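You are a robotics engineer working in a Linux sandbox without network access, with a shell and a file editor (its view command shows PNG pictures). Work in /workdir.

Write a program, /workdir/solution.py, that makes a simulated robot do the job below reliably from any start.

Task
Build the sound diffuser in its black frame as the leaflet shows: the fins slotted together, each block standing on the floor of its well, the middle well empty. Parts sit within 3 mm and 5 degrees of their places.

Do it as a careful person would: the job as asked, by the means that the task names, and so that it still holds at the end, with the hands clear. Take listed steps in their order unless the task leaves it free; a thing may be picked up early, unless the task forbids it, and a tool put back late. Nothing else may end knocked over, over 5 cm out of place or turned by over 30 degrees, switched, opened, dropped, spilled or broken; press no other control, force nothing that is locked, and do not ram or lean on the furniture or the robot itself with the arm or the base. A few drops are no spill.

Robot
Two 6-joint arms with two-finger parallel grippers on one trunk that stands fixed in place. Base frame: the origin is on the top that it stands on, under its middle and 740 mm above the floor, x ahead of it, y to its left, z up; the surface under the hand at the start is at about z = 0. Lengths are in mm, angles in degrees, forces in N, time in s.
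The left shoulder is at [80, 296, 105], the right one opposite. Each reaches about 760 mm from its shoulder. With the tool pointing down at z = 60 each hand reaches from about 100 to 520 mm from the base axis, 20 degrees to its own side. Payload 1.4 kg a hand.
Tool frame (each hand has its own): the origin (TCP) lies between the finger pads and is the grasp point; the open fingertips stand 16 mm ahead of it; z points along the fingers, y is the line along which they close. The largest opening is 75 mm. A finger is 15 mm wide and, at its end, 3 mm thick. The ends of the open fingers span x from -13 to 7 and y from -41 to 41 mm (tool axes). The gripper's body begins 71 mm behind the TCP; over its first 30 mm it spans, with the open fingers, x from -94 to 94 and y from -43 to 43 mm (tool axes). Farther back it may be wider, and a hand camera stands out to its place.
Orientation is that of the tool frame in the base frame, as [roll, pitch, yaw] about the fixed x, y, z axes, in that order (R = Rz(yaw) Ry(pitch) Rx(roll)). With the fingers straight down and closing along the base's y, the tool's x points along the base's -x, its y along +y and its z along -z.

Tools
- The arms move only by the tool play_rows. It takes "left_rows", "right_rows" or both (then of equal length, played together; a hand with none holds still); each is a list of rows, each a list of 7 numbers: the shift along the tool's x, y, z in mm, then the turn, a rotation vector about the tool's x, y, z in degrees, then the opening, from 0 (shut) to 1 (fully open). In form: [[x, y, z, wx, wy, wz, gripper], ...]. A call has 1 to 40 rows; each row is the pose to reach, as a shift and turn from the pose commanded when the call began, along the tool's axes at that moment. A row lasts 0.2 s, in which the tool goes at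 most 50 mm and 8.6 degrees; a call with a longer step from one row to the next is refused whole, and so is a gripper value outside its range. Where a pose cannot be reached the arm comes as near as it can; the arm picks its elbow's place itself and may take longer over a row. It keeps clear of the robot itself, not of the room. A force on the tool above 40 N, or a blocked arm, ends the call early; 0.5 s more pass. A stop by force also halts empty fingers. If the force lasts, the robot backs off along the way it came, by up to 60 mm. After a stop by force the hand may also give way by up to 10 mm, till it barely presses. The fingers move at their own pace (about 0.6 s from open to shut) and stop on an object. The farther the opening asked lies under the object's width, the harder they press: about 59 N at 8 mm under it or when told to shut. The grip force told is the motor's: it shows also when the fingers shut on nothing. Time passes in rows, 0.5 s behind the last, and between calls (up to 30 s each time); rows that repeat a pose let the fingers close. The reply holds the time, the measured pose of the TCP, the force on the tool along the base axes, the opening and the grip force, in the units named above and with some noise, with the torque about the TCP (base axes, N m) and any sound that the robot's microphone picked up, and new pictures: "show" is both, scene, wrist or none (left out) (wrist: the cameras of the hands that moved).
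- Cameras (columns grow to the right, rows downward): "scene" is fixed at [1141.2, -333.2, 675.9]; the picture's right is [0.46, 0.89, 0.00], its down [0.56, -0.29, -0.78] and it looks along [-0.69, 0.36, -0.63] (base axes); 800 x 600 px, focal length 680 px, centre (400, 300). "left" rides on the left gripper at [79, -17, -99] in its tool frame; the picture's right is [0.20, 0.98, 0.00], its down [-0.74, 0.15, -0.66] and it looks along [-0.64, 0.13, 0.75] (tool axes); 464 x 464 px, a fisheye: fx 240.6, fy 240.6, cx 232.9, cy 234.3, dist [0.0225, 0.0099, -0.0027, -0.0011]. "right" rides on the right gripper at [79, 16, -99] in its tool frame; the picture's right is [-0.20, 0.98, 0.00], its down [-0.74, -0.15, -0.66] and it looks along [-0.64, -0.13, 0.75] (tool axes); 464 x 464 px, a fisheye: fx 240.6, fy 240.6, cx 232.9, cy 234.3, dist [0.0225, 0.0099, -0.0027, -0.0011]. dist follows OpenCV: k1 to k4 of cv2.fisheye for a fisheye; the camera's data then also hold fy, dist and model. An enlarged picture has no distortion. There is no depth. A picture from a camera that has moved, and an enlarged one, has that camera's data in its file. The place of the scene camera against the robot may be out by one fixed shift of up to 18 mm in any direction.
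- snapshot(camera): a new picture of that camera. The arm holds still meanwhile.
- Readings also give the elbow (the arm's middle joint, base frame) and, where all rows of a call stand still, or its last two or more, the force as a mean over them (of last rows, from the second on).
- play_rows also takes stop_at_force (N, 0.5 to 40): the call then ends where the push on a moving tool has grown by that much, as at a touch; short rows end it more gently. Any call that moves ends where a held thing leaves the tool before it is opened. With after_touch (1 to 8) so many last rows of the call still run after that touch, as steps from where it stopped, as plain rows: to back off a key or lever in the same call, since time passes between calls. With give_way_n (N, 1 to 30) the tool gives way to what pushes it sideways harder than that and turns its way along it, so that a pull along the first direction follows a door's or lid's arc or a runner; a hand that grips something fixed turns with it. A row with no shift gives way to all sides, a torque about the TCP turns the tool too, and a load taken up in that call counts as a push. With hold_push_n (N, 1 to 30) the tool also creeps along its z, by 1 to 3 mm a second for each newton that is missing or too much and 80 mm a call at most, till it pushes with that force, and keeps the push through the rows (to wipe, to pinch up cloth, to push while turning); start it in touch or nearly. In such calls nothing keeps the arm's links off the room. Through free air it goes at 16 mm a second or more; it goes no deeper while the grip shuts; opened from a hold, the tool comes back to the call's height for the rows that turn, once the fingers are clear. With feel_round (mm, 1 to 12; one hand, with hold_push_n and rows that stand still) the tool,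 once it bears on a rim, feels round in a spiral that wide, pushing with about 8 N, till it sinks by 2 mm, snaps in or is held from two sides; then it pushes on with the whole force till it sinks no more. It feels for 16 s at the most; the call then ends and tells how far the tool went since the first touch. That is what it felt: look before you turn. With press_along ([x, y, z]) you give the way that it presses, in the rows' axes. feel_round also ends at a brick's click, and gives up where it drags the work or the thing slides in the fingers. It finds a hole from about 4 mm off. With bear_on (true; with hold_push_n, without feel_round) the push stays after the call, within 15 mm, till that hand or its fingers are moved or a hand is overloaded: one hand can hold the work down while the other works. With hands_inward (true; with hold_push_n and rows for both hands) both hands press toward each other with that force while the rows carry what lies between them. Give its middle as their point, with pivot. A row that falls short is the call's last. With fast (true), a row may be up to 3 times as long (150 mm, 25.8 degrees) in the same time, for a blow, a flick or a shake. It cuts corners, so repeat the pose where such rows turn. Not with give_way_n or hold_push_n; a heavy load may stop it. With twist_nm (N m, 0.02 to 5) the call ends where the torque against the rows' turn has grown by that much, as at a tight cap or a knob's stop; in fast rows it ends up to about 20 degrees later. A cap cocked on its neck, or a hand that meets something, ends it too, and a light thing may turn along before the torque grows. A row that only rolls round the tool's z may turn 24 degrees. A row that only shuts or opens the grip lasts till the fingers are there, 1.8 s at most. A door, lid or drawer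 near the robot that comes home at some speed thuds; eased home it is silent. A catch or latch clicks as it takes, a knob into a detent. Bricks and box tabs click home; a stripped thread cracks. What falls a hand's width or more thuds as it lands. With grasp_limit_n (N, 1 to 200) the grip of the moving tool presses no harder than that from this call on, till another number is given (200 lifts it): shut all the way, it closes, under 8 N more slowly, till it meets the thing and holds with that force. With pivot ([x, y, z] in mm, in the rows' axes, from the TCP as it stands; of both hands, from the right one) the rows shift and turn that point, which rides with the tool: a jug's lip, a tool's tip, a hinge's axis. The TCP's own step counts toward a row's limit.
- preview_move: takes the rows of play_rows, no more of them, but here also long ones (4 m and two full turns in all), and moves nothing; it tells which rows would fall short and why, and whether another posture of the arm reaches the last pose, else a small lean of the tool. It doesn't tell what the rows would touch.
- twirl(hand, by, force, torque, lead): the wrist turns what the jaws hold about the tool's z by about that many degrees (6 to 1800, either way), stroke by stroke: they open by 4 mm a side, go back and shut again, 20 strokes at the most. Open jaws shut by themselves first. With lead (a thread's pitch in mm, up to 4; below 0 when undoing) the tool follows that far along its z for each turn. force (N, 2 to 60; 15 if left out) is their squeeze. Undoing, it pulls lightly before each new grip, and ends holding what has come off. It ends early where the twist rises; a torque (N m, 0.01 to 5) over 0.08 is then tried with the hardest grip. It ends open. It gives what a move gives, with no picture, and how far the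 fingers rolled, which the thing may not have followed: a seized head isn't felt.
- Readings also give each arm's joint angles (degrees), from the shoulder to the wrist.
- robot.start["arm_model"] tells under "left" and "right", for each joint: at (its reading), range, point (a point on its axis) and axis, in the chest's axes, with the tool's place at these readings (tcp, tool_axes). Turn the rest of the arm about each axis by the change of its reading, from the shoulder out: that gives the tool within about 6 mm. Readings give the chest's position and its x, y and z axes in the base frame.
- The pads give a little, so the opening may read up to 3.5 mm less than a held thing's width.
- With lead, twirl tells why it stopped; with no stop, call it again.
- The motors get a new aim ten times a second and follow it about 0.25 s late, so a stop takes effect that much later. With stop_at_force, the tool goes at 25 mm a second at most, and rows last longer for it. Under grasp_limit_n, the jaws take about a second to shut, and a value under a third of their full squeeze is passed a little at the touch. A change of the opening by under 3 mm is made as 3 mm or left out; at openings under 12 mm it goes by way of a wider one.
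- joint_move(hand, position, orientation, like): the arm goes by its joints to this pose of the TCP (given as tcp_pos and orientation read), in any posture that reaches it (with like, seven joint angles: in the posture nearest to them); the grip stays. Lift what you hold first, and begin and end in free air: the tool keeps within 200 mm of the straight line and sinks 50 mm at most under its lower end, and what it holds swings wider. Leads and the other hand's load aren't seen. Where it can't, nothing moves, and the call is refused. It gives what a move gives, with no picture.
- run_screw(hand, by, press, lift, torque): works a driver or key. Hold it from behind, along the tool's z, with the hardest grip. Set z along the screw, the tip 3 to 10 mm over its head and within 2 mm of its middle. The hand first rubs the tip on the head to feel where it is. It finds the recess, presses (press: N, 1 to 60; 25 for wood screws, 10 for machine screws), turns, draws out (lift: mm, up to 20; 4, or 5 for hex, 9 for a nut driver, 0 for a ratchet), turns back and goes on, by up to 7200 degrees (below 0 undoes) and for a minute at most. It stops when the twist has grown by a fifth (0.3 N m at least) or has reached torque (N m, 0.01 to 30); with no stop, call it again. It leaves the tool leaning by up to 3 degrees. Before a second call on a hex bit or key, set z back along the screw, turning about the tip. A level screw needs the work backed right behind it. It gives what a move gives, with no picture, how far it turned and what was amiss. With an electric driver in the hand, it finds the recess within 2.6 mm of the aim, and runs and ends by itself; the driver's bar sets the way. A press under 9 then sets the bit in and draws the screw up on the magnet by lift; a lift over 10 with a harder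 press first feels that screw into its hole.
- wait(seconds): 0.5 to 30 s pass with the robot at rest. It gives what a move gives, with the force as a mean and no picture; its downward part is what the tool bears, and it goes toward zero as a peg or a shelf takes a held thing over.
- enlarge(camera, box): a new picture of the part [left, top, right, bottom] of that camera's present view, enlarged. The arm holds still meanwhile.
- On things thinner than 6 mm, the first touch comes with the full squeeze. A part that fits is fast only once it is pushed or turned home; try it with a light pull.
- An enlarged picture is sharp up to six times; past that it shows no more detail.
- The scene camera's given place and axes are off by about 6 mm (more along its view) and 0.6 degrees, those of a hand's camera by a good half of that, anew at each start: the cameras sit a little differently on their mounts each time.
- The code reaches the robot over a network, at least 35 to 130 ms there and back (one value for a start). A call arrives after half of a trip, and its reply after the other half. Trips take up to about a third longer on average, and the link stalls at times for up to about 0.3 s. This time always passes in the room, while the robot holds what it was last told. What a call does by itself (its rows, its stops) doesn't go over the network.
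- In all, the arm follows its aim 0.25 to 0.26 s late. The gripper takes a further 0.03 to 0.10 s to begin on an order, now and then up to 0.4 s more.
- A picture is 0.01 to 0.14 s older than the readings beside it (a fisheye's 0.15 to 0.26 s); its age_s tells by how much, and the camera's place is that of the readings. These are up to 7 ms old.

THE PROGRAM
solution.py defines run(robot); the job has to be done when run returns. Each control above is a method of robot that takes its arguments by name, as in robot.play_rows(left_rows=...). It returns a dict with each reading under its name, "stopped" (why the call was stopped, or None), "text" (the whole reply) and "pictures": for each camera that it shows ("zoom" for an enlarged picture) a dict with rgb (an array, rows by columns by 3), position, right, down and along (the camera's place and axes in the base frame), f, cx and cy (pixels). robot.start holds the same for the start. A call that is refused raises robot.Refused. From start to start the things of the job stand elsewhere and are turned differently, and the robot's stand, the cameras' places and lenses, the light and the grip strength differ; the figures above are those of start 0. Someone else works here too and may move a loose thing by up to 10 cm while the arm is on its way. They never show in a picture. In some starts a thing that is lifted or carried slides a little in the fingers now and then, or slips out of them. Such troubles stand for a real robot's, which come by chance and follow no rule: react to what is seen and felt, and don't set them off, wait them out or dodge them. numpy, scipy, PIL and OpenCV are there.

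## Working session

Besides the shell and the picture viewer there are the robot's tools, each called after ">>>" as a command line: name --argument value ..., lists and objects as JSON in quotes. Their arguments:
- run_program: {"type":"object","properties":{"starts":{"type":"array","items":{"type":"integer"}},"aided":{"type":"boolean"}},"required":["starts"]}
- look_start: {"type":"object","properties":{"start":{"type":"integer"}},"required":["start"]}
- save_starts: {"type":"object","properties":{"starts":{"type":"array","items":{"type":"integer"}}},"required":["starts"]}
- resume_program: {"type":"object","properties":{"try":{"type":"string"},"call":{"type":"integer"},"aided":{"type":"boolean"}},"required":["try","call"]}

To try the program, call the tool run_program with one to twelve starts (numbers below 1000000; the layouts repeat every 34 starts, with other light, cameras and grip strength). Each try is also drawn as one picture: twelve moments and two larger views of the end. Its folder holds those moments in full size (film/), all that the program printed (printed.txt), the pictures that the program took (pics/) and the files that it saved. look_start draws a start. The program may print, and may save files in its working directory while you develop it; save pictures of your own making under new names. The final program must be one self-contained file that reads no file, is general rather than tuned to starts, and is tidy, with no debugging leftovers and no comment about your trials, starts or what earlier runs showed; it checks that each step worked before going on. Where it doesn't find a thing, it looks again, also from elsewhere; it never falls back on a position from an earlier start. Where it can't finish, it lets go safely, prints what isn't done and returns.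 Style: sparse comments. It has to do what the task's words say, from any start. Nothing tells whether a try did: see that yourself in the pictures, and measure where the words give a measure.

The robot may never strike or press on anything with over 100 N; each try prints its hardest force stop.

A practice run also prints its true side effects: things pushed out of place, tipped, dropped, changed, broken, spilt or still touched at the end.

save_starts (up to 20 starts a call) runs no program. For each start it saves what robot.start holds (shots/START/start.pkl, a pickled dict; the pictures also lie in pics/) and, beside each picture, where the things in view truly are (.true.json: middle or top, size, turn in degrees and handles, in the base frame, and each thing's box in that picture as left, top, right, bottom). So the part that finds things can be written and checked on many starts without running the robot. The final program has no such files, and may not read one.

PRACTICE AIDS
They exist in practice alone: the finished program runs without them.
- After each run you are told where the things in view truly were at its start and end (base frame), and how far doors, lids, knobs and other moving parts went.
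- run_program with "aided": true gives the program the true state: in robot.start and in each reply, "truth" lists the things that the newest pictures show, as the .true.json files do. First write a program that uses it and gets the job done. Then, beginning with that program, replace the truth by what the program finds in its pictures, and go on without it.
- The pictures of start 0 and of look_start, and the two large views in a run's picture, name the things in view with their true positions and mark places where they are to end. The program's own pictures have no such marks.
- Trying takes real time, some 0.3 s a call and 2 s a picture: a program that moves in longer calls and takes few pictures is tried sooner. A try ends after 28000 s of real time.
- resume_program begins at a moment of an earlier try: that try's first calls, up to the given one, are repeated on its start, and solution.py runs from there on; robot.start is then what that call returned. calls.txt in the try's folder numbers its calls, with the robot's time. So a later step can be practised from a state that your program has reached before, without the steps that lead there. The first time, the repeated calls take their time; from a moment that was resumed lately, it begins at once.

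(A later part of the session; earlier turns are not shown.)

```bash
cd /workdir && ls && cat build.sh && wc -l src/*.py && cat src/kin.py src/shapes.py
```

```text
__pycache__
build.sh
pics
runs
shots
solution.py
src
start0
tmp
#!/bin/bash
cd /workdir; cat src/kin.py <(echo;echo) src/shapes.py <(echo;echo) src/view.py <(echo;echo) src/world.py <(echo;echo) src/find.py <(echo;echo) src/arm.py "$@" > solution.py; python -m py_compile solution.py
  162 src/arm.py
   50 src/find.py
   80 src/kin.py
   86 src/shapes.py
  230 src/view.py
  176 src/world.py
  784 total
import math

import cv2
import numpy as np
from scipy.spatial import ConvexHull
from scipy.spatial.transform import Rotation

EX, EY, EZ = np.eye(3)


def rot(axis, degrees):
    return cv2.Rodrigues(np.asarray(axis, float) * math.radians(degrees))[0]


def pose(R=None, p=(0, 0, 0)):
    T = np.eye(4)
    if R is not None:
        T[:3, :3] = R
    T[:3, 3] = p
    return T


def inv(T):
    return pose(T[:3, :3].T, -T[:3, :3].T @ T[:3, 3])


def apply(T, P):
    return np.asarray(P, float) @ T[:3, :3].T + T[:3, 3]


def rotvec(R):
    return np.degrees(Rotation.from_matrix(R).as_rotvec())


def tool_axes(heading, tilt):
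    """Fingers leaning by tilt from straight down toward heading, closing on a level line."""
    return rot(EZ, heading) @ rot(EY, -tilt) @ np.diag([-1.0, 1.0, -1.0])


LOW = np.array([-148, -88, 14, -88, 2, -118.0])
HIGH = np.array([173, 118, 175, 88, 178, 118.0])


def joints(T, hand='right'):
    """Joint angles for a tool pose and the stretch (mm) left in the arm."""
    side = -1 if hand == 'right' else 1
    x, z = T[:3, 0], T[:3, 2]
    w = T[:3, 3] - 166.3 * z - 44 * x - (60, 300 * side, 105)
    az = math.atan2(w[1], w[0])
    er = np.array([math.cos(az), math.sin(az), 0])
    et = np.array([-er[1], er[0], 0])
    lean = math.atan2(z @ er, -z[2])
    r = math.hypot(w[0], w[1]) - 20 - 74 * math.sin(lean)
    h = w[2] + 74 * math.cos(lean)
    d = math.hypot(r, h)
    a, b = 264.0, 252.24
    bend = math.acos(np.clip((d * d - a * a - b * b) / (2 * a * b), -1, 1))
    q2 = math.degrees(math.atan2(r, h) - math.atan2(b * math.sin(bend), a + b * math.cos(bend)))
    q3 = math.degrees(bend) + 13.76
    q4 = 180 - math.degrees(lean) - q2 - q3
    q5 = 90 + side * math.degrees(math.asin(np.clip(z @ et, -1, 1)))
    x0 = -(math.cos(lean) * er + math.sin(lean) * EZ)
    q6 = -side * math.degrees(math.atan2(np.cross(x0, x) @ z, x0 @ x))
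    return np.array([-side * math.degrees(az), q2, q3, q4, q5, q6]), a + b - d


def margin(T, hand='right'):
    q, stretch = joints(T, hand)
    return min((q - LOW).min(), (HIGH - q).min()) if stretch > 0 else stretch


def chain(q):
    """The right arm at these angles: the tool's pose, and each joint's axis and a point on it."""
    points = np.array([(60, -300, 64), (80, -300, 105), (80, -300, 369), (325, -300, 429), (325, -300, 355), (325, -300, 355.0)])
    axes = np.array([EZ, EY, EY, EY, -EX, -EZ])
    T = np.eye(4)
    for i, turn in enumerate(np.asarray(q) - (0, 0, 90, 90, 90, 0)):
        points[i], axes[i] = apply(T, points[i]), T[:3, :3] @ axes[i]
        T = pose(None, points[i]) @ pose(rot(axes[i], turn)) @ pose(None, -points[i]) @ T
    return T @ pose(tool_axes(0, 0), (281, -300, 188.7)), axes, points
PITCH, FLOOR, RIM, FIN_HEIGHT, BLOCK = 41.0, 18.0, 36.0, 34.0, 36.0
FRAME_SIZE = (225.0, 143.0)
RACK_SIZE = (100.0, 230.0)
RACK_FLOOR, RACK_TOP = 5.0, 14.0
HEIGHT = {'maple': 50.0, 'bamboo': 68.0, 'padauk': 86.0, 'walnut': 104.0}
LENGTH = {'long': 210.0, 'short': 128.0}
TONE = {'table': (0, 0, 0), 'black': (-0.75, 0.27, -0.01), 'fin': (-0.23, 0.84, 0.07), 'maple': (0.2, 0.53, 0.04),
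        'bamboo': (-0.25, 1.37, 0.26), 'padauk': (-0.55, 1.35, -0.23), 'walnut': (-0.78, 0.8, -0.03),
        'paper': (0.45, 0.3, 0.0)}
MATERIALS = list(TONE) + ['hand']


class Solid:
    """A convex body: its corners, its face planes (n.p <= d) and its edges."""

    def __init__(self, corners):
        self.corners = np.array(corners, float)
        eq = np.unique(np.round(ConvexHull(self.corners).equations, 6), axis=0)
        self.n, self.d = eq[:, :3], -eq[:, 3]
        on = (np.abs(self.corners @ self.n.T - self.d) < 1e-3).astype(int)
        i, j = np.nonzero(np.triu(on @ on.T >= 2, 1))
        self.edges = np.stack([self.corners[i], self.corners[j]], 1)


def box(xs, ys, zs):
    return Solid([(x, y, z) for x in xs for y in ys for z in zs])


def tooth(a, b, foot, end, across, along_x=True, cut=(1.5, 1.5)):
    """A strip from a to b whose free end has chamfered corners."""
    back = math.copysign(1, foot - end)
    outline = {(a, foot), (b, foot), (a, end + back * cut[0]), (a + cut[0], end),
               (b, end + back * cut[1]), (b - cut[1], end)}
    return Solid([(u, v, z) if along_x else (v, u, z) for u, z in outline for v in across])


def spans(half, wells, slot=4.5):
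    """The stretches between the slots of a row of wells."""
    cuts = [(i - (wells - 2) / 2) * PITCH for i in range(wells - 1)]
    return list(zip([-half] + [c + slot / 2 for c in cuts], [c - slot / 2 for c in cuts] + [half]))


def frame_solids():
    x, y = FRAME_SIZE[0] / 2, FRAME_SIZE[1] / 2
    solids = [box((-x, x), (-y, y), (0, FLOOR))]
    for s in (-1, 1):
        solids += [box((-x, x), (s * (y - 7), s * y), (FLOOR, RIM)), box((s * (x - 7), s * x), (7 - y, y - 7), (FLOOR, RIM))]
        solids += [tooth(a, b, FLOOR, RIM, (s * (y - 12), s * (y - 7))) for a, b in spans(x - 7, 5)]
        solids += [tooth(a, b, FLOOR, RIM, (s * (x - 12), s * (x - 7)), False) for a, b in spans(y - 12, 3)]
    return solids


def fin_solids(kind):
    half, mid = LENGTH[kind] / 2, FIN_HEIGHT / 2
    wells, spine, end = (5, 0, FIN_HEIGHT) if kind == 'long' else (3, FIN_HEIGHT, 0)
    return [box((-half, half), (-2, 2), (spine, mid))] + [tooth(a, b, mid, end, (-2, 2)) for a, b in spans(half, wells)]


RACK_SLOTS = [(k - 2.5) * 38.0 for k in range(6)]


def rack_solids():
    x, y = RACK_SIZE[0] / 2, RACK_SIZE[1] / 2
    bars = zip([-y] + [s + 2.5 for s in RACK_SLOTS], [s - 2.5 for s in RACK_SLOTS] + [y])
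    return [box((-x, x), (-y, y), (0, RACK_FLOOR))] + [box((-x, x), ys, (RACK_FLOOR, RACK_TOP)) for ys in bars]


def hand_solids(gap, grow=0.0):
    """Fingers and body in the tool frame."""
    solids = [box((-96 - grow, 10 + grow), (-46 - grow, 46 + grow), (-170, -66 + grow))]
    for s in (-1, 1):
        for levels in (((16, -5, 3), (5, -13, 5), (-18, -23, 10)), ((-18, -23, 10), (-42, -48, 18)),
                       ((-42, -48, 18), (-58, -94, 24), (-71, -94, 24))):
            solids.append(Solid([(x, s * y, z + grow * (z > 10)) for z, back, thick in levels
                                 for x in (back - grow, 7 + grow) for y in (gap / 2 - grow, gap / 2 + thick + grow)]))
    return solids


def tip_solids(gap):
    return [Solid([(x, s * (gap / 2 + y), z) for z, back, thick in ((16, -5, 2.75), (-6, -24, 6.65))
                   for x in (back, 6) for y in (0, thick)]) for s in (-1, 1)]


SHAPES = {'frame': frame_solids(), 'rack': rack_solids(), 'long': fin_solids('long'), 'short': fin_solids('short'),
          **{kind: [box((-18, 18), (-18, 18), (0, h))] for kind, h in HEIGHT.items()}}
MATERIAL = {'frame': 'black', 'rack': 'fin', 'long': 'fin', 'short': 'fin', **{kind: kind for kind in HEIGHT}}
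```

```bash
cd /workdir && cat src/view.py src/world.py
```

```text
def tones(rgb):
    """Log brightness, warmth and greenness; a colour cast only shifts them."""
    r, g, b = np.moveaxis(np.log(np.asarray(rgb, np.float32) + 8), -1, 0)
    return np.stack([(r + g + b) / 3, r - b, g - (r + b) / 2], -1)


TONES = np.array(list(TONE.values()) + [TONE['black']])


class View:
    """A picture with its lens and its camera pose T."""

    def __init__(self, pic):
        self.rgb = cv2.GaussianBlur(np.asarray(pic['rgb'], np.float32), (0, 0), 0.7)
        u, _, vt = np.linalg.svd(np.stack([pic['right'], pic['down'], pic['along']], 1))
        self.T = pose(u @ vt, pic['position'])
        self.f, self.centre = float(pic['f']), np.array([pic['cx'], pic['cy']]) - 0.5
        self.dist = pic.get('dist')
        self.size = np.array(self.rgb.shape[1::-1])

    def bent(self, angle):
        return angle * (1 + sum(k * angle ** (2 * i + 2) for i, k in enumerate(self.dist)))

    def project(self, P):
        C = apply(inv(self.T), P)
        if self.dist is None:
            return self.centre + self.f * C[..., :2] / np.maximum(C[..., 2:], 1e-3)
        r = np.hypot(C[..., 0], C[..., 1]) + 1e-9
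        angle = np.minimum(np.arctan2(r, C[..., 2]), 1.5)
        return self.centre + self.f * C[..., :2] * (self.bent(angle) / r)[..., None]

    def rays(self, uv):
        xy = (np.asarray(uv, float) - self.centre) / self.f
        r = np.linalg.norm(xy, axis=-1, keepdims=True) + 1e-9
        angle = np.arctan(r)
        if self.dist is not None:
            angle = r
            for _ in range(5):
                angle = angle * r / self.bent(angle)
        return np.concatenate([xy / r * np.sin(angle), np.cos(angle)], -1) @ self.T[:3, :3].T

    def shows(self, uv, border=3):
        ok = ((uv > border) & (uv < self.size - 1 - border)).all(-1)
        if self.dist is not None:
            ok &= np.linalg.norm(uv - self.centre, axis=-1) < 1.1 * self.f - border
        return ok

    def sample(self, uv):
        return cv2.remap(self.rgb, np.float32(uv[..., 0]), np.float32(uv[..., 1]), cv2.INTER_LINEAR,
                         borderMode=cv2.BORDER_REPLICATE)


def cast(origin, dirs, bodies):
    """For each ray: the index of the body and solid that it meets first, the distance and the face's plane."""
    best = np.full(len(dirs), 1e5)
    hit = np.full((len(dirs), 2), -1)
    plane = np.tile([0.0, 0, 1, 0], (len(dirs), 1))
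    for b, (T, solids, _) in enumerate(bodies):
        o, local = apply(inv(T), origin), dirs @ T[:3, :3]
        for s, solid in enumerate(solids):
            to = solid.corners - o
            to /= np.linalg.norm(to, axis=1, keepdims=True)
            mid = to.mean(0)
            idx = np.nonzero(local @ mid >= (to @ mid).min() - 1e-9 if (to @ mid).min() > 0 else best > 0)[0]
            if not len(idx):
                continue
            slope = local[idx] @ solid.n.T + 1e-12
            t = (solid.d - solid.n @ o) / slope
            enter = np.where(slope < 0, t, -1e9)
            face, near = enter.argmax(1), enter.max(1)
            ok = (near < np.where(slope > 0, t, 1e9).min(1)) & (near > 0) & (near < best[idx])
            idx, face = idx[ok], face[ok]
            best[idx], hit[idx] = near[ok], (b, s)
            n = solid.n[face] @ T[:3, :3].T
            plane[idx] = np.column_stack([n, solid.d[face] + n @ T[:3, 3]])
    return hit, best, plane


class Edges:
    """Points on the visible edges of some bodies, and how much the picture looks like an edge beside each."""

    def __init__(self, view, bodies, wanted, reach, spacing=4.0):
        P, along, owner = [], [], []
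        for b in wanted:
            T, solids, _ = bodies[b]
            E = apply(T, np.concatenate([s.edges for s in solids]))
            which = np.concatenate([[i] * len(s.edges) for i, s in enumerate(solids)])
            d = E[:, 1] - E[:, 0]
            px = np.linalg.norm(np.diff(view.project(E), axis=1)[:, 0], axis=1)
            count = np.minimum(px / spacing, np.linalg.norm(d, axis=1) / 1.5).astype(int)
            k = np.repeat(np.arange(len(E)), count)
            at = (np.arange(len(k)) - np.repeat(np.cumsum(count) - count, count) + 0.5) / count[k]
            P.append(E[k, 0] + d[k] * at[:, None])
            along.append(d[k] / np.linalg.norm(d[k], axis=1, keepdims=True))
            owner.append(np.column_stack([np.full(len(k), b), which[k]]))
        P, along, owner = map(np.concatenate, (P, along, owner))
        uv = view.project(P)
        keep = view.shows(uv, 5)
        P, along, owner, uv = P[keep], along[keep], owner[keep], uv[keep]
        t = view.project(P + 0.1 * along) - uv
        t /= np.linalg.norm(t, axis=1, keepdims=True) + 1e-12
        n = np.column_stack([-t[:, 1], t[:, 0]])
        material = np.array([MATERIALS.index(m) for _, _, m in bodies] + [0])
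        (h0, _, f0), (h1, _, f1) = (cast(view.T[:3, 3], view.rays(uv + s * n), bodies) for s in (-1.6, 1.6))
        m0, m1 = material[h0[:, 0]], material[h1[:, 0]]
        own = [(h == owner).all(1) & (np.abs((f[:, :3] * P).sum(1) - f[:, 3]) < 0.01) for h, f in ((h0, f0), (h1, f1))]
        alike = (m0 == m1) & ((f0[:, :3] * f1[:, :3]).sum(1) > 0.9)
        keep = (own[0] | own[1]) & ~alike & (np.maximum(m0, m1) < MATERIALS.index('hand'))
        self.P, self.body, self.uv, self.n = P[keep], owner[keep, 0], uv[keep], n[keep]
        self.outline = (m0 != m1)[keep]
        self.reach = reach
        self.slope = np.stack([((view.project(self.P + 0.05 * e) - self.uv) * self.n).sum(1) / 0.05 for e in np.eye(3)], 1)
        self.score = self.offset = np.zeros((0, 2 * reach + 1))
        if keep.any():
            self.measure(view, t[keep], (TONES[m1] - TONES[m0])[keep])

    def measure(self, view, t, step):
        s = np.arange(-self.reach - 3, self.reach + 4)
        line = self.uv[:, None] + s[:, None] * self.n[:, None]
        rgb = np.mean([view.sample(line + k * t[:, None]) for k in (-2, -1, 0, 1, 2)], 0)
        rise = np.linalg.norm(rgb[:, 2:] - rgb[:, :-2], axis=2)
        a, b, c = rise[:, 1:-3], rise[:, 2:-2], rise[:, 3:-1]
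        peak = (b > a) & (b >= c) & view.shows(line[:, 3:-3])
        self.offset = s[3:-3] + np.where(peak, 0.5 * (a - c) / np.minimum(a - 2 * b + c, -1e-6), 0)
        tone = tones(rgb)
        change = (tone[:, 5:-1] - tone[:, 1:-5]) * (0.45, 1, 1.5)
        want = step * (0.45, 1, 1.5)
        match = (change * want[:, None]).sum(2) / ((want ** 2).sum(1)[:, None] + 1e-6)
        contrast = b / (rgb[:, 3:-3].mean(2) + 25)
        self.score = peak * np.where(self.outline[:, None], np.clip(match * 1.5, 0, 1) * contrast / (contrast + 0.05),
                                     0.6 * contrast ** 2 / (contrast ** 2 + 0.12 ** 2))

    def nearest(self, expect, width):
        """The best edge near the expected offsets: its offset and its weight."""
        w = self.score * np.exp(-0.5 * ((self.offset - expect[:, None]) / np.reshape(width, (-1, 1))) ** 2)
        k = w.argmax(1)
        rows = np.arange(len(k))
        return self.offset[rows, k], w[rows, k]

    def shifts(self):
        """Pixels across each edge for a twist (mm, radians about the base origin) of its body."""
        return np.column_stack([self.slope, np.cross(self.P, self.slope)])


def twist(d):
    return pose(Rotation.from_rotvec(d[3:]).as_matrix(), d[:3])


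def about(p):
    """Maps a twist about the point p to the same twist about the base origin."""
    A = np.eye(6)
    A[:3, 3:] = np.cross(p, np.eye(3)).T
    return A


def spread(T, mm, degrees):
    """Covariance of a twist about the base origin, from sigmas along the axes of the pose T."""
    A = about(T[:3, 3]) @ np.kron(np.eye(2), T[:3, :3])
    return A @ np.diag(np.r_[np.ones(3) * mm, np.ones(3) * np.radians(degrees)] ** 2 + 1e-12) @ A.T


def search(edges, J, start, root, rng):
    """Best parameters for edges that lie J.z off, by a population that narrows down on the picture's edges."""
    reach = edges.reach
    pick = rng.permutation(len(J))[:350]
    J, score = J[pick], np.pad(edges.score[pick], ((0, 0), (1, 1)))
    rows = np.arange(len(J))[:, None]
    Z = start + rng.standard_normal((1500, J.shape[1])) @ root.T
    width = max(reach / 8, 1.5)
    while True:
        table = np.zeros_like(score)
        for k in range(-int(2 * width), int(2 * width) + 1):
            table = np.maximum(table, np.roll(score, k, 1) * math.exp(-0.5 * (k / width) ** 2))
        table[:, [0, -1]] = 0
        for _ in range(2):
            at = np.clip(np.rint(J @ Z.T).astype(int) + reach + 1, 0, 2 * reach + 2)
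            value = table[rows, at].mean(0) - 0.002 * (Z ** 2).sum(1)
            Z = Z[np.argsort(-value)[:60]]
            step = np.linalg.cholesky(np.linalg.inv(J.T @ J / len(J) / (0.7 * width) ** 2 + 4 * np.linalg.inv(root @ root.T)))
            Z = np.vstack([Z, np.repeat(Z, 14, 0) + rng.standard_normal((840, J.shape[1])) @ step.T])
        if width <= 1.5:
            return Z[:60]
        width = max(width / 1.6, 1.5)


def settle(edges, J, z, base, widths):
    """Weighted least squares on the nearest edges; z is whitened, so its prior is the unit ball."""
    for width in widths:
        offset, w = edges.nearest(J @ (z - base), width)
        w = w * min(1.0, 120 / (w.sum() + 1e-9)) / (0.8 * width) ** 2
        info = (J.T * w) @ J
        z = np.linalg.solve(info + np.eye(len(z)), (J.T * w) @ (offset + J @ base))
    return z, info, edges.nearest(J @ (z - base), 1.2)[1]


class Fit:
    """The rigid move D of the moving bodies that lays the edges of the wanted ones on those of the picture."""

    def __init__(self, view, bodies, wanted, moving, cov):
        rng = np.random.default_rng(0)
        pivot = np.mean([bodies[b][0][:3, 3] for b in wanted], 0)
        back = np.linalg.inv(about(pivot))
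        L = np.linalg.cholesky(back @ cov @ back.T + 1e-10 * np.eye(6))
        z, root = np.zeros(6), np.eye(6)
        self.D, self.quality, self.count, self.info = np.eye(4), 0.0, 0, np.zeros((6, 6))
        edges = Edges(view, bodies, wanted, 1)
        for turn in range(4):
            if len(edges.P) < 8:
                return
            J = edges.shifts() @ about(pivot) @ L
            reach = int(np.clip(2.6 * np.percentile(np.linalg.norm(J @ root, axis=1), 75), 4, 70))
            moved = [(self.D @ T if b in moving else T, s, m) for b, (T, s, m) in enumerate(bodies)]
            edges = Edges(view, moved, wanted, reach)
            if len(edges.P) < 8:
                return
            J, base = edges.shifts() @ about(pivot) @ L, z
            starts = [z]
            if reach > 5:
                starts += list(base + search(edges, J, np.zeros(6), root, rng)[:48:6])
            tries = [settle(edges, J, s, base, (2.5, 1.8, 1.2, 1.0)) for s in starts]
            z, info, w = max(tries, key=lambda t: t[2].mean() - 0.002 * t[0] @ t[0])
            self.D = pose(None, pivot) @ twist(L @ z) @ pose(None, -pivot)
            moved_px = np.abs(J @ (z - base)).mean()
            root = np.linalg.cholesky(np.linalg.inv(J.T @ J / len(J) / (0.5 + 0.08 * moved_px) ** 2 + np.eye(6)))
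            if moved_px < 1.0 and reach < 12:
                break
        self.quality, self.count, self.edges, self.weights = float(w.mean()), len(w), edges, w
        self.sigmas = float(np.linalg.norm(z))
        W = np.linalg.inv(about(pivot) @ L)
        self.info = W.T @ info @ W
def adjoint(T):
    return about(T[:3, 3]) @ np.kron(np.eye(2), T[:3, :3])


def planar(x, y, yaw=0.0, z=0.0):
    return pose(rot(EZ, yaw), (x, y, z))


def yaw_of(T):
    return math.degrees(math.atan2(T[1, 0], T[0, 0]))


def untwist(T):
    return np.r_[T[:3, 3], np.radians(rotvec(T[:3, :3]))]


def variances(mm, degrees):
    return np.r_[np.ones(3) * mm, np.ones(3) * np.radians(degrees)] ** 2


def error_basis(q, play):
    """How far each joint truly stands from its reading: per offset, per give under weight and per backlash."""
    T, axes, points = chain(q)
    masses = [((points[1] + points[2]) / 2, 1.5), ((points[2] + points[3]) / 2, 1.0), (points[3], 0.45),
              (points[4], 0.4), (apply(T, (-44, 0, -100)), 0.7)]
    torque = [sum(m * np.cross(p - points[i], -0.00981 * EZ) @ axes[i] for p, m in masses[max(i - 1, 0):]) for i in range(6)]
    return np.hstack([np.eye(6), np.diag(torque)[:, 1:], np.diag(-play)[:, [0, 4]]])


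class Thing:
    """Something rigid at T in its parent's frame, or in the base frame if it has none."""

    def __init__(self, kind, T, parent=None):
        self.kind, self.T, self.parent, self.slot = kind, T, parent, None

    @property
    def place(self):
        return self.T if self.parent is None else self.parent.place @ self.T

    def rides_on(self, other):
        return self is other or self.parent is not None and self.parent.rides_on(other)


class World:
    """A Kalman filter over the arm's errors, the hand camera's mount and the places of all things."""

    WANDER = variances(0.9, 0.18)
    NOISE = (0.12, 0.06)

    def __init__(self, reading, mount):
        self.errors = np.r_[np.zeros(6), 0.03, 0.3, 0, 0, 0, 0.14, 0.07]
        self.P = np.diag(np.r_[0.3, 1.5, 2.5, 1.5, 1.5, 2, 0.1, 0.35, 0.5, 0.4, 0.4, 0.05, 0.05] ** 2)
        self.nodes, self.things = [], []
        self.mount, self.reading, self.gap = mount, reading, 75.0
        self.q, self.play = joints(reading)[0], np.zeros(6)
        self.flange = Thing('flange', reading)
        self.hand = self.add('hand', np.eye(4), self.flange, 0.9, 0.18)
        self.camera = self.add('camera', mount, self.hand, (3, 3, 5), 0.3)
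        self.follow(reading)

    def add(self, kind, T, parent, mm, degrees):
        thing = Thing(kind, T, parent)
        thing.slot = slice(len(self.P), len(self.P) + 6)
        self.P = np.pad(self.P, (0, 6))
        self.nodes.append(thing)
        if kind in SHAPES:
            self.things.append(thing)
        self.put(thing, T, parent, mm, degrees)
        return thing

    def put(self, thing, T, parent, mm, degrees):
        """Give a thing a new place, with sigmas along its own axes."""
        thing.T, thing.parent = T, parent
        self.P[thing.slot] = self.P[:, thing.slot] = 0
        self.loosen(thing, mm, degrees)

    def loosen(self, thing, mm, degrees):
        self.P[thing.slot, thing.slot] += np.diag(variances(mm, degrees))

    def pass_by(self, q):
        self.play = np.clip(self.play + (q - self.q) / 0.14, -1, 1)
        self.q = q

    def follow(self, reading):
        """Take in a new reading of the tool's pose."""
        step = inv(self.reading) @ reading
        way = np.linalg.norm(step[:3, 3]) + 3 * np.linalg.norm(rotvec(step[:3, :3]))
        keep, s = math.exp(-way / 200 - 0.05 * min(way / 3, 1)), self.hand.slot
        self.hand.T = twist(keep * untwist(self.hand.T))
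        self.P[s] *= keep
        self.P[:, s] *= keep
        self.P[s, s] += (1 - keep ** 2) * np.diag(self.WANDER)
        self.reading = reading
        self.pass_by(joints(reading)[0])
        self.basis = error_basis(self.q, self.play)
        self.place_flange()

    def place_flange(self):
        self.flange.T, axes, points = chain(self.q + self.basis @ self.errors)
        self.arm_jacobian = np.radians(np.vstack([np.cross(points, axes).T, axes.T])) @ self.basis

    def readings_for(self, T):
        """The joint readings at which the tool truly stands at T, with the backlash as it lies now."""
        keep = math.exp(-np.linalg.norm(T[:3, 3] - self.hand.place[:3, 3]) / 200)
        q = true = joints(T @ twist(-keep * untwist(self.hand.T)))[0]
        for _ in range(2):
            q = true - error_basis(q, self.play) @ self.errors
        return q

    def jacobian(self, thing):
        J = np.zeros((6, len(self.P)))
        while thing is not None:
            if thing is self.flange:
                J[:, :len(self.errors)] = self.arm_jacobian
            else:
                J[:, thing.slot] = adjoint(thing.place)
            thing = thing.parent
        return J

    def shift(self, x):
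        self.errors = self.errors + x[:len(self.errors)]
        self.place_flange()
        for node in self.nodes:
            node.T = node.T @ twist(x[node.slot])

    def view(self, pic):
        view = View(pic)
        self.follow(view.T @ inv(self.mount))
        view.T = self.camera.place
        return view

    def bodies(self, things=None):
        return [(t.place, SHAPES[t.kind], MATERIAL[t.kind]) for t in (self.things if things is None else things)] + [
            (self.hand.place, hand_solids(self.gap, 1.0), 'hand')]

    def fit(self, view, thing, alone=False, doubt=None):
        """Fit a thing, with what rides on it, to the picture. The belief stays as it is."""
        view.T = self.camera.place
        if thing is self.hand:
            bodies, moving, wanted = [(thing.place, tip_solids(self.gap), 'black')], [0], [0]
        else:
            bodies = self.bodies()
            moving = [i for i, t in enumerate(self.things) if t.rides_on(thing)]
            wanted = [self.things.index(thing)] if alone else moving
        H = self.jacobian(thing) - self.jacobian(self.camera)
        S = H @ self.P @ H.T + spread(thing.place, *self.NOISE)
        if doubt is not None:
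            S = S + spread(thing.place, *doubt)
        fit = Fit(view, bodies, wanted, moving, S)
        fit.thing, fit.H, fit.S, fit.doubt = thing, H, S, doubt
        return fit

    def believe(self, fit):
        thing = fit.thing
        if fit.doubt is not None:
            self.loosen(thing, *fit.doubt)
        seen = inv(self.camera.place) @ fit.D @ thing.place
        back = np.linalg.inv(adjoint(thing.place))
        H, S, info = back @ fit.H, back @ fit.S @ back.T, adjoint(thing.place).T @ fit.info @ adjoint(thing.place)
        PH = self.P @ H.T
        K = PH @ np.linalg.inv(S)
        miss = untwist(inv(thing.place) @ self.camera.place @ seen)
        rest = miss - H @ K @ miss
        for _ in range(3):
            self.shift(K @ (miss - rest))
            miss = untwist(inv(thing.place) @ self.camera.place @ seen)
        self.P = self.P - PH @ info @ np.linalg.inv(np.eye(6) + S @ info) @ PH.T
        self.P = (self.P + self.P.T) / 2

    def observe(self, view, thing, least=0.25, **how):
        fit = self.fit(view, thing, **how)
        good = fit.quality > least and fit.count >= 12
        if good:
            self.believe(fit)
        view.T = self.camera.place
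        return good
```

```bash
cd /workdir && cat src/find.py src/arm.py tmp/dev.py tmp/devrun.py tmp/exp3.py tmp/tile.py
```

```text
BOX_EDGES = np.array([s for s in np.ndindex(3, 3, 3) if s.count(1) == 1]) - 1


def covered(view, bodies):
    """Which pixels show one of these bodies."""
    w, h = view.size // 3
    uv = (np.stack(np.meshgrid(np.arange(w), np.arange(h)), -1).reshape(-1, 2) + 0.5) * view.size / (w, h) - 0.5
    hit = cast(view.T[:3, 3], view.rays(uv), bodies)[0][:, 0] >= 0
    mask = np.float32(hit | ~view.shows(uv, 0)).reshape(h, w)
    return cv2.resize(mask, tuple(view.size)) > 0.4


def likeness(view):
    """For each material, how likely each pixel shows it. Tones count from the table's, the bluest thing in sight."""
    tone = tones(view.rgb)
    lit = tone[tone[..., 0] > 3.8]
    tone = tone - np.median(lit[lit[:, 1] < np.percentile(lit[:, 1], 8) + 0.08], 0)
    odds = {m: np.exp(-0.5 * (((tone - t) / (0.38, 0.07 + 0.07 * t[1], 0.035 + 0.12 * abs(t[2]))) ** 2).sum(2))
            for m, t in TONE.items()}
    total = sum(odds.values()) + 0.01
    return {m: np.float32(odd / total) for m, odd in odds.items()}


def lookup(view, image, P):
    uv = np.rint(view.project(P)).astype(int)
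    return image[np.clip(uv[..., 1], 0, image.shape[0] - 1), np.clip(uv[..., 0], 0, image.shape[1] - 1)]


def spot(view, like, hidden, size, band, area):
    """Places (score, x, y, yaw) on the table where a box of this size fills an outline of its colour."""
    half = np.array(size) / 2
    like = np.where(hidden, np.float32(0.4), like)
    centres = np.array([(x, y, half[2]) for x in np.arange(*area[:2], band) for y in np.arange(*area[2:], band)])
    centres = centres[lookup(view, cv2.blur(like * ~hidden, (5, 5)), centres) > 0.35]
    points = BOX_EDGES[:, None] + (BOX_EDGES == 0)[:, None] * np.array([-0.75, -0.25, 0.25, 0.75])[:, None]
    found = []
    step = 90 / math.ceil(max(half[:2]) * 1.6 / band)
    for yaw in np.arange(0, 90 if size[0] == size[1] else 180, step):
        R = rot(EZ, yaw)
        eye = (view.T[:3, 3] - centres) @ R
        outline = (eye[:, None] * BOX_EDGES > half).sum(2) == 1
        inner, outer = (lookup(view, like, centres[:, None, None] + (points * h) @ R.T).mean(2)
                        for h in (np.maximum(half - band, 0), half + band))
        score = ((inner - 0.7 * outer) * outline).sum(1) / np.maximum(outline.sum(1), 1)
        found += [(s, *c[:2], yaw) for s, c in zip(score, centres) if s > 0.25]
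    best = []
    for f in sorted(found, reverse=True):
        if all(math.dist(f[1:3], b[1:3]) > max(min(half[:2]), 15) for b in best):
            best.append(f)
    return best
MIRROR = np.diag([1.0, -1, 1, 1])
OPEN = 75.0


class Trouble(Exception):
    """A step did not work."""


def read_pose(reply, hand='right'):
    return pose(Rotation.from_euler('xyz', reply[hand + '_orientation'], degrees=True).as_matrix(), reply[hand + '_tcp_pos'])


def moved(T, d):
    return pose(None, d) @ T


def turned(T, axis, degrees, point):
    return pose(None, point) @ pose(rot(axis, degrees)) @ pose(None, -np.asarray(point)) @ T


def apart(A, B):
    return np.linalg.norm(A[:3, 3] - B[:3, 3]), np.linalg.norm(rotvec(A[:3, :3].T @ B[:3, :3]))


def between(A, B, mm=8.0, degrees=4.0):
    """Poses on the straight way from A to B, without A."""
    w = rotvec(B[:3, :3] @ A[:3, :3].T)
    n = math.ceil(max(*np.array(apart(A, B)) / (mm, degrees), 0.1))
    return [pose(rot(w, k / n) @ A[:3, :3], A[:3, 3] + (B[:3, 3] - A[:3, 3]) * k / n) for k in range(1, n + 1)]


def sweep(a, b, mm=28.0, degrees=5.5):
    """Postures on the way by the joints from a to b, without a."""
    n = 1
    while True:
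        way = [a + (b - a) * k / n for k in range(n + 1)]
        poses = [chain(q)[0] for q in way]
        worst = np.max([np.array(apart(A, B)) / (mm, degrees) for A, B in zip(poses, poses[1:])])
        if worst <= 1:
            return way[1:]
        n = max(n + 1, int(n * worst))


def rows_for(start, poses, opening):
    steps = [inv(start) @ T for T in poses]
    return [[float(v) for v in (*S[:3, 3], *rotvec(S[:3, :3]), opening / OPEN)] for S in steps]


def within_reach(T):
    """The pose nearest to T, leaning outward and drawn in as far as the arm needs."""
    for _ in range(60):
        q, stretch = joints(T)
        out = rot(EZ, q[0]) @ EX
        if stretch < 6:
            T = moved(T, -6 * out)
        elif q[3] > 82:
            T = turned(T, np.cross(out, EZ), 2, T[:3, 3])
        else:
            break
    return T


def park_left(robot):
    """Raise the idle left hand above everything on the table."""
    start = read_pose(robot.start, 'left')
    x, y, z = start[:3, 3]
    way = [joints(MIRROR @ start @ MIRROR)[0]]
    for p, tilt in (((min(x, 300), -y, z + 25), 10), ((300, -300, 320), 40), ((360, -320, 400), 55)):
        way += sweep(way[-1], joints(within_reach(pose(tool_axes(0, tilt), p)))[0])
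    robot.play_rows(left_rows=rows_for(start, [MIRROR @ chain(q)[0] @ MIRROR for q in way[1:]], OPEN))


class Arm:
    """The right arm. Friction makes each joint trail its aim, so the aim leads by what was last found."""

    def __init__(self, robot, world):
        self.robot, self.world, self.reply = robot, world, robot.start
        self.aim, self.opening = world.q.copy(), OPEN
        self.lead = np.array([[-0.25, -0.9, -0.75, -0.5, -0.45, -0.33], [0.25, 0.9, 0.4, 0.7, 0.45, 0.33]])

    @property
    def place(self):
        return self.world.hand.place

    def take(self, reply):
        self.reply = reply
        self.world.follow(read_pose(reply))
        self.world.gap = reply['right_finger_gap']

    def anchor(self):
        """Give the arm an absolute aim where it stands, in free air."""
        T = self.world.reading
        angles = Rotation.from_matrix(T[:3, :3]).as_euler('xyz', degrees=True)
        self.aim = self.world.q.copy()
        self.take(self.robot.joint_move(hand='right', position=T[:3, 3].tolist(), orientation=angles.tolist()))

    def play(self, aims, **how):
        way = [self.aim]
        for q in aims:
            way += sweep(way[-1], q, 47, 8.2)
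        while len(way) > 1:
            part, way = way[1:41], way[40:]
            rows = rows_for(chain(self.aim)[0], [chain(q)[0] for q in part], self.opening)
            reply = self.robot.play_rows(right_rows=rows, **how)
            self.take(reply)
            if reply['stopped']:
                self.aim = min([self.aim] + part, key=lambda q: np.abs(q - self.world.q).sum())
                return False
            self.aim = part[-1]
        return True

    def run(self, way, learn=0.2, **how):
        """Bring the readings through these postures."""
        aims, last = [], self.world.q
        slack, travel = self.aim - last, np.zeros(6)
        for q in way:
            step = np.where(np.abs(q - last) > 0.05, q - last, 0)
            travel = np.where(step * travel < 0, 0, travel) + step
            slack = np.where(step, self.lead[np.int32(step > 0), range(6)], slack)
            last = last + step
            aims.append(last + slack)
        for q in way[:-1]:
            self.world.pass_by(q)
        done = self.play(aims, **how)
        if done:
            gain = learn * (np.abs(travel) > 1.5)
            self.lead[np.int32(travel > 0), range(6)] += gain * np.clip(last - self.world.q, -0.5, 0.5)
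        return done

    def posture(self, T):
        q = self.world.readings_for(T)
        if joints(T)[1] < 0 or (q < LOW).any() or (q > HIGH).any():
            raise Trouble('a pose is out of reach')
        return q

    def line(self, *poses, mm=12.0, **how):
        way, last = [], self.place
        for T in poses:
            way, last = way + between(last, T, mm), T
        return self.run([self.posture(T) for T in way], **how)

    def settle(self, T, point=(0, 0, 0), mm=(0.6, 1.5), back=(0, 0, 10), tries=4):
        """Come to a pose, again and again if need be, till this point of the tool is that near, sideways and in height."""
        aim = T
        for k in range(tries + 1):
            miss = apply(self.place, point) - apply(T, point)
            if math.hypot(*miss[:2]) < mm[0] and abs(miss[2]) < mm[1] and apart(self.place, T)[1] < 0.8:
                return True
            if k == tries:
                return False
            if k:
                aim = moved(aim, -0.8 * miss)
            self.line(moved(aim, back), aim, mm=4, learn=0)

    def grip(self, opening):
        self.opening = opening
        self.play([self.aim])
        return self.world.gap

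    def look(self):
        reply = self.robot.snapshot(camera='right')
        return self.world.view(reply['pictures']['right'])
import json,pickle,os,sys,glob
for _f in ('kin','shapes','view','world','find'): exec(compile(open(f'/workdir/src/{_f}.py').read(),_f+'.py','exec'))
np.set_printoptions(precision=2,suppress=True,linewidth=200)
def loadpic(f):
    j=json.load(open(f+'.json'));j['rgb']=cv2.imread(f+'.png')[:,:,::-1];return j
def body(kind,T): return (T,SHAPES[kind],MATERIAL[kind])
def draw(view,e,sc=2,g=0.7,w=None):
    im=(255*(view.rgb[:,:,::-1]/255.)**g).astype(np.uint8);im=cv2.resize(im,None,fx=sc,fy=sc,interpolation=cv2.INTER_CUBIC)
    if w is None: w=e.nearest(np.zeros(len(e.P)),1.2)[1]
    for u,k in zip(e.uv,w): cv2.circle(im,tuple(np.int32(((u+.5)*sc-.5)*16)),16,(0,255,0) if k>.25 else (0,0,255),-1,cv2.LINE_AA,4)
    return im
def fitcam(view,bodies,wanted,reaches=(30,20,12,6,4,3),extra=None):
    for reach in reaches:
        e=Edges(view,bodies,wanted,reach);c=e.P.mean(0)
        J=np.column_stack([e.slope,np.cross(e.P-c,e.slope)]);d=np.zeros(6)
        for wd in (reach/1.5,reach/2,reach/3,reach/3):
            o,w=e.nearest(J@d,wd)
            d=np.linalg.solve((J.T*w)@J+np.diag([1e-2]*3+[1e2]*3),(J.T*w)@o)
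        view.T=inv(pose(None,c)@twist(d)@pose(None,-c))@view.T
    e=Edges(view,bodies,wanted,4);o,w=e.nearest(np.zeros(len(e.P)),1.5)
    return e,np.sqrt((w*o*o).sum()/w.sum()),w.mean()
def rd(r): return pose(Rotation.from_euler('xyz',r['right_orientation'],degrees=True).as_matrix(),r['right_tcp_pos'])
def truth(s):
    T={}
    for c in ('scene','left','right'):
        j=json.load(open(f'/workdir/shots/{s%34}/pics/000_{c}.true.json'))
        for t in (j if isinstance(j,list) else j.get('things',j)): T[(t['name'],round(t['centre'][0]),round(t['centre'][1]))]=t
    return list(T.values())
def overlay(view,bodies,sc=1.5,g=.75):
    return draw(view,Edges(view,bodies,range(len(bodies)-1),3,4),sc,g)

import pickle,time,traceback
np.set_printoptions(precision=2,suppress=True,linewidth=200)
_log=open('log.txt','w',buffering=1)
def log(*a): print(*a,file=_log)
def draw(view,bodies,name,sc=2):
    e=Edges(view,bodies,range(len(bodies)-1),3,4)
    im=(255*(view.rgb[:,:,::-1]/255.)**.75).astype(np.uint8);im=cv2.resize(im,None,fx=sc,fy=sc,interpolation=cv2.INTER_CUBIC)
    if len(e.P):
        for u,k in zip(e.uv,e.nearest(np.zeros(len(e.P)),1.2)[1]): cv2.circle(im,tuple(np.int32(((u+.5)*sc-.5)*16)),16,(0,255,0) if k>.25 else (0,0,255),-1,cv2.LINE_AA,4)
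    cv2.imwrite(name+'.jpg',im)
def go(arm,T):
    arm.run(sweep(arm.world.q,arm.posture(T)))
def run(robot):
    r=robot.start
    w=World(read_pose(r),inv(read_pose(r))@View(r['pictures']['right']).T);arm=Arm(robot,w)
    w.observe(w.view(r['pictures']['right']),w.hand)
    park_left(robot);arm.anchor();log(arm.reply['text'])
    go(arm,pose(tool_axes(-65,-20)@rot(EX,-28),(330,-190,270)))
    v=arm.look();w.observe(v,w.hand);lk=likeness(v)
    c=spot(v,lk['black'],covered(v,w.bodies()),(225,143,36),9,(350,750,-350,200))
    fr=w.add('frame',planar(*c[0][1:3],(c[0][3]+90)%180-90),None,(20,20,0),(0,0,5));w.observe(v,fr)
    c=spot(v,lk['fin'],covered(v,w.bodies()),(110,215,30),9,(600,900,-300,200))
    rack=w.add('rack',planar(*c[0][1:3],(c[0][3]+90)%180-90),None,(10,10,0),(0,0,5))
    for k,y in enumerate(RACK_SLOTS): w.add('short' if k<4 else 'long',planar(0,y,0,5),rack,(1,.3,0),0)
    w.observe(v,rack)
    for T in (pose(tool_axes(-60,-15)@rot(EX,-42),(520,-90,250)),pose(tool_axes(15,25),(480,-150,150)),pose(tool_axes(15,45),(560,-230,110))):
        go(arm,T);v=arm.look()
        for t in (fr,rack):
            f=w.fit(v,t);log(t.kind,f.quality,f.count,f.sigmas,apply(f.D,t.place[:3,3])-t.place[:3,3],rotvec(f.D[:3,:3]));w.believe(f)
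        log(w.errors)
    # positioning accuracy
    rng=np.random.default_rng(0)
    for i in range(10):
        T=pose(tool_axes(rng.uniform(-10,10),rng.uniform(15,30)),np.array([520,-260,110])+rng.uniform(-30,30,3));p=T[:3,:3].T@[0,0,-60]
        arm.line(T);E=[apply(arm.place,p)-apply(T,p)]
        for k in range(4):
            arm.run([arm.posture(T)]);E.append(apply(arm.place,p)-apply(T,p))
        T=moved(T,(0,0,-12));arm.line(T,mm=3);E.append(apply(arm.place,p)-apply(T,p))
        log(np.round(np.array(E),1).tolist(),arm.lead.ravel())
    # camera clearance
    for z in (70,60,55,50,46,42,38,34,30,26,22):
        T=pose(tool_axes(5,58),(690,-280,z));ok=arm.line(T,learn=0 if z<55 else .5)
        log(z,arm.place[:3,3],rotvec(arm.place[:3,:3]@T[:3,:3].T),'cam',w.camera.place[:3,3],(arm.place@w.mount)[2,3],arm.reply['right_ft_force'],arm.reply['right_ft_torque'],ok)
    arm.line(moved(T,(0,0,60)))
import sys,cv2,numpy as np
# tile.py out cols scale [gamma] files...
out,cols,sc=sys.argv[1],int(sys.argv[2]),float(sys.argv[3]);g=float(sys.argv[4])
ims=[]
for f in sys.argv[5:]:
    im=cv2.imread(f)
    im=(255*(im/255.)**g).astype(np.uint8)
    im=cv2.resize(im,None,fx=sc,fy=sc,interpolation=cv2.INTER_AREA if sc<1 else cv2.INTER_CUBIC)
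    cv2.putText(im,f.split('/')[-1][:-4],(4,14),0,.5,(0,255,0),1)
    ims.append(im)
H=max(i.shape[0] for i in ims);W=max(i.shape[1] for i in ims)
ims=[cv2.copyMakeBorder(i,0,H-i.shape[0],0,W-i.shape[1],0) for i in ims]
while len(ims)%cols: ims.append(np.zeros_like(ims[0]))
cv2.imwrite(out,np.vstack([np.hstack(ims[k:k+cols]) for k in range(0,len(ims),cols)]),[1,92])
```

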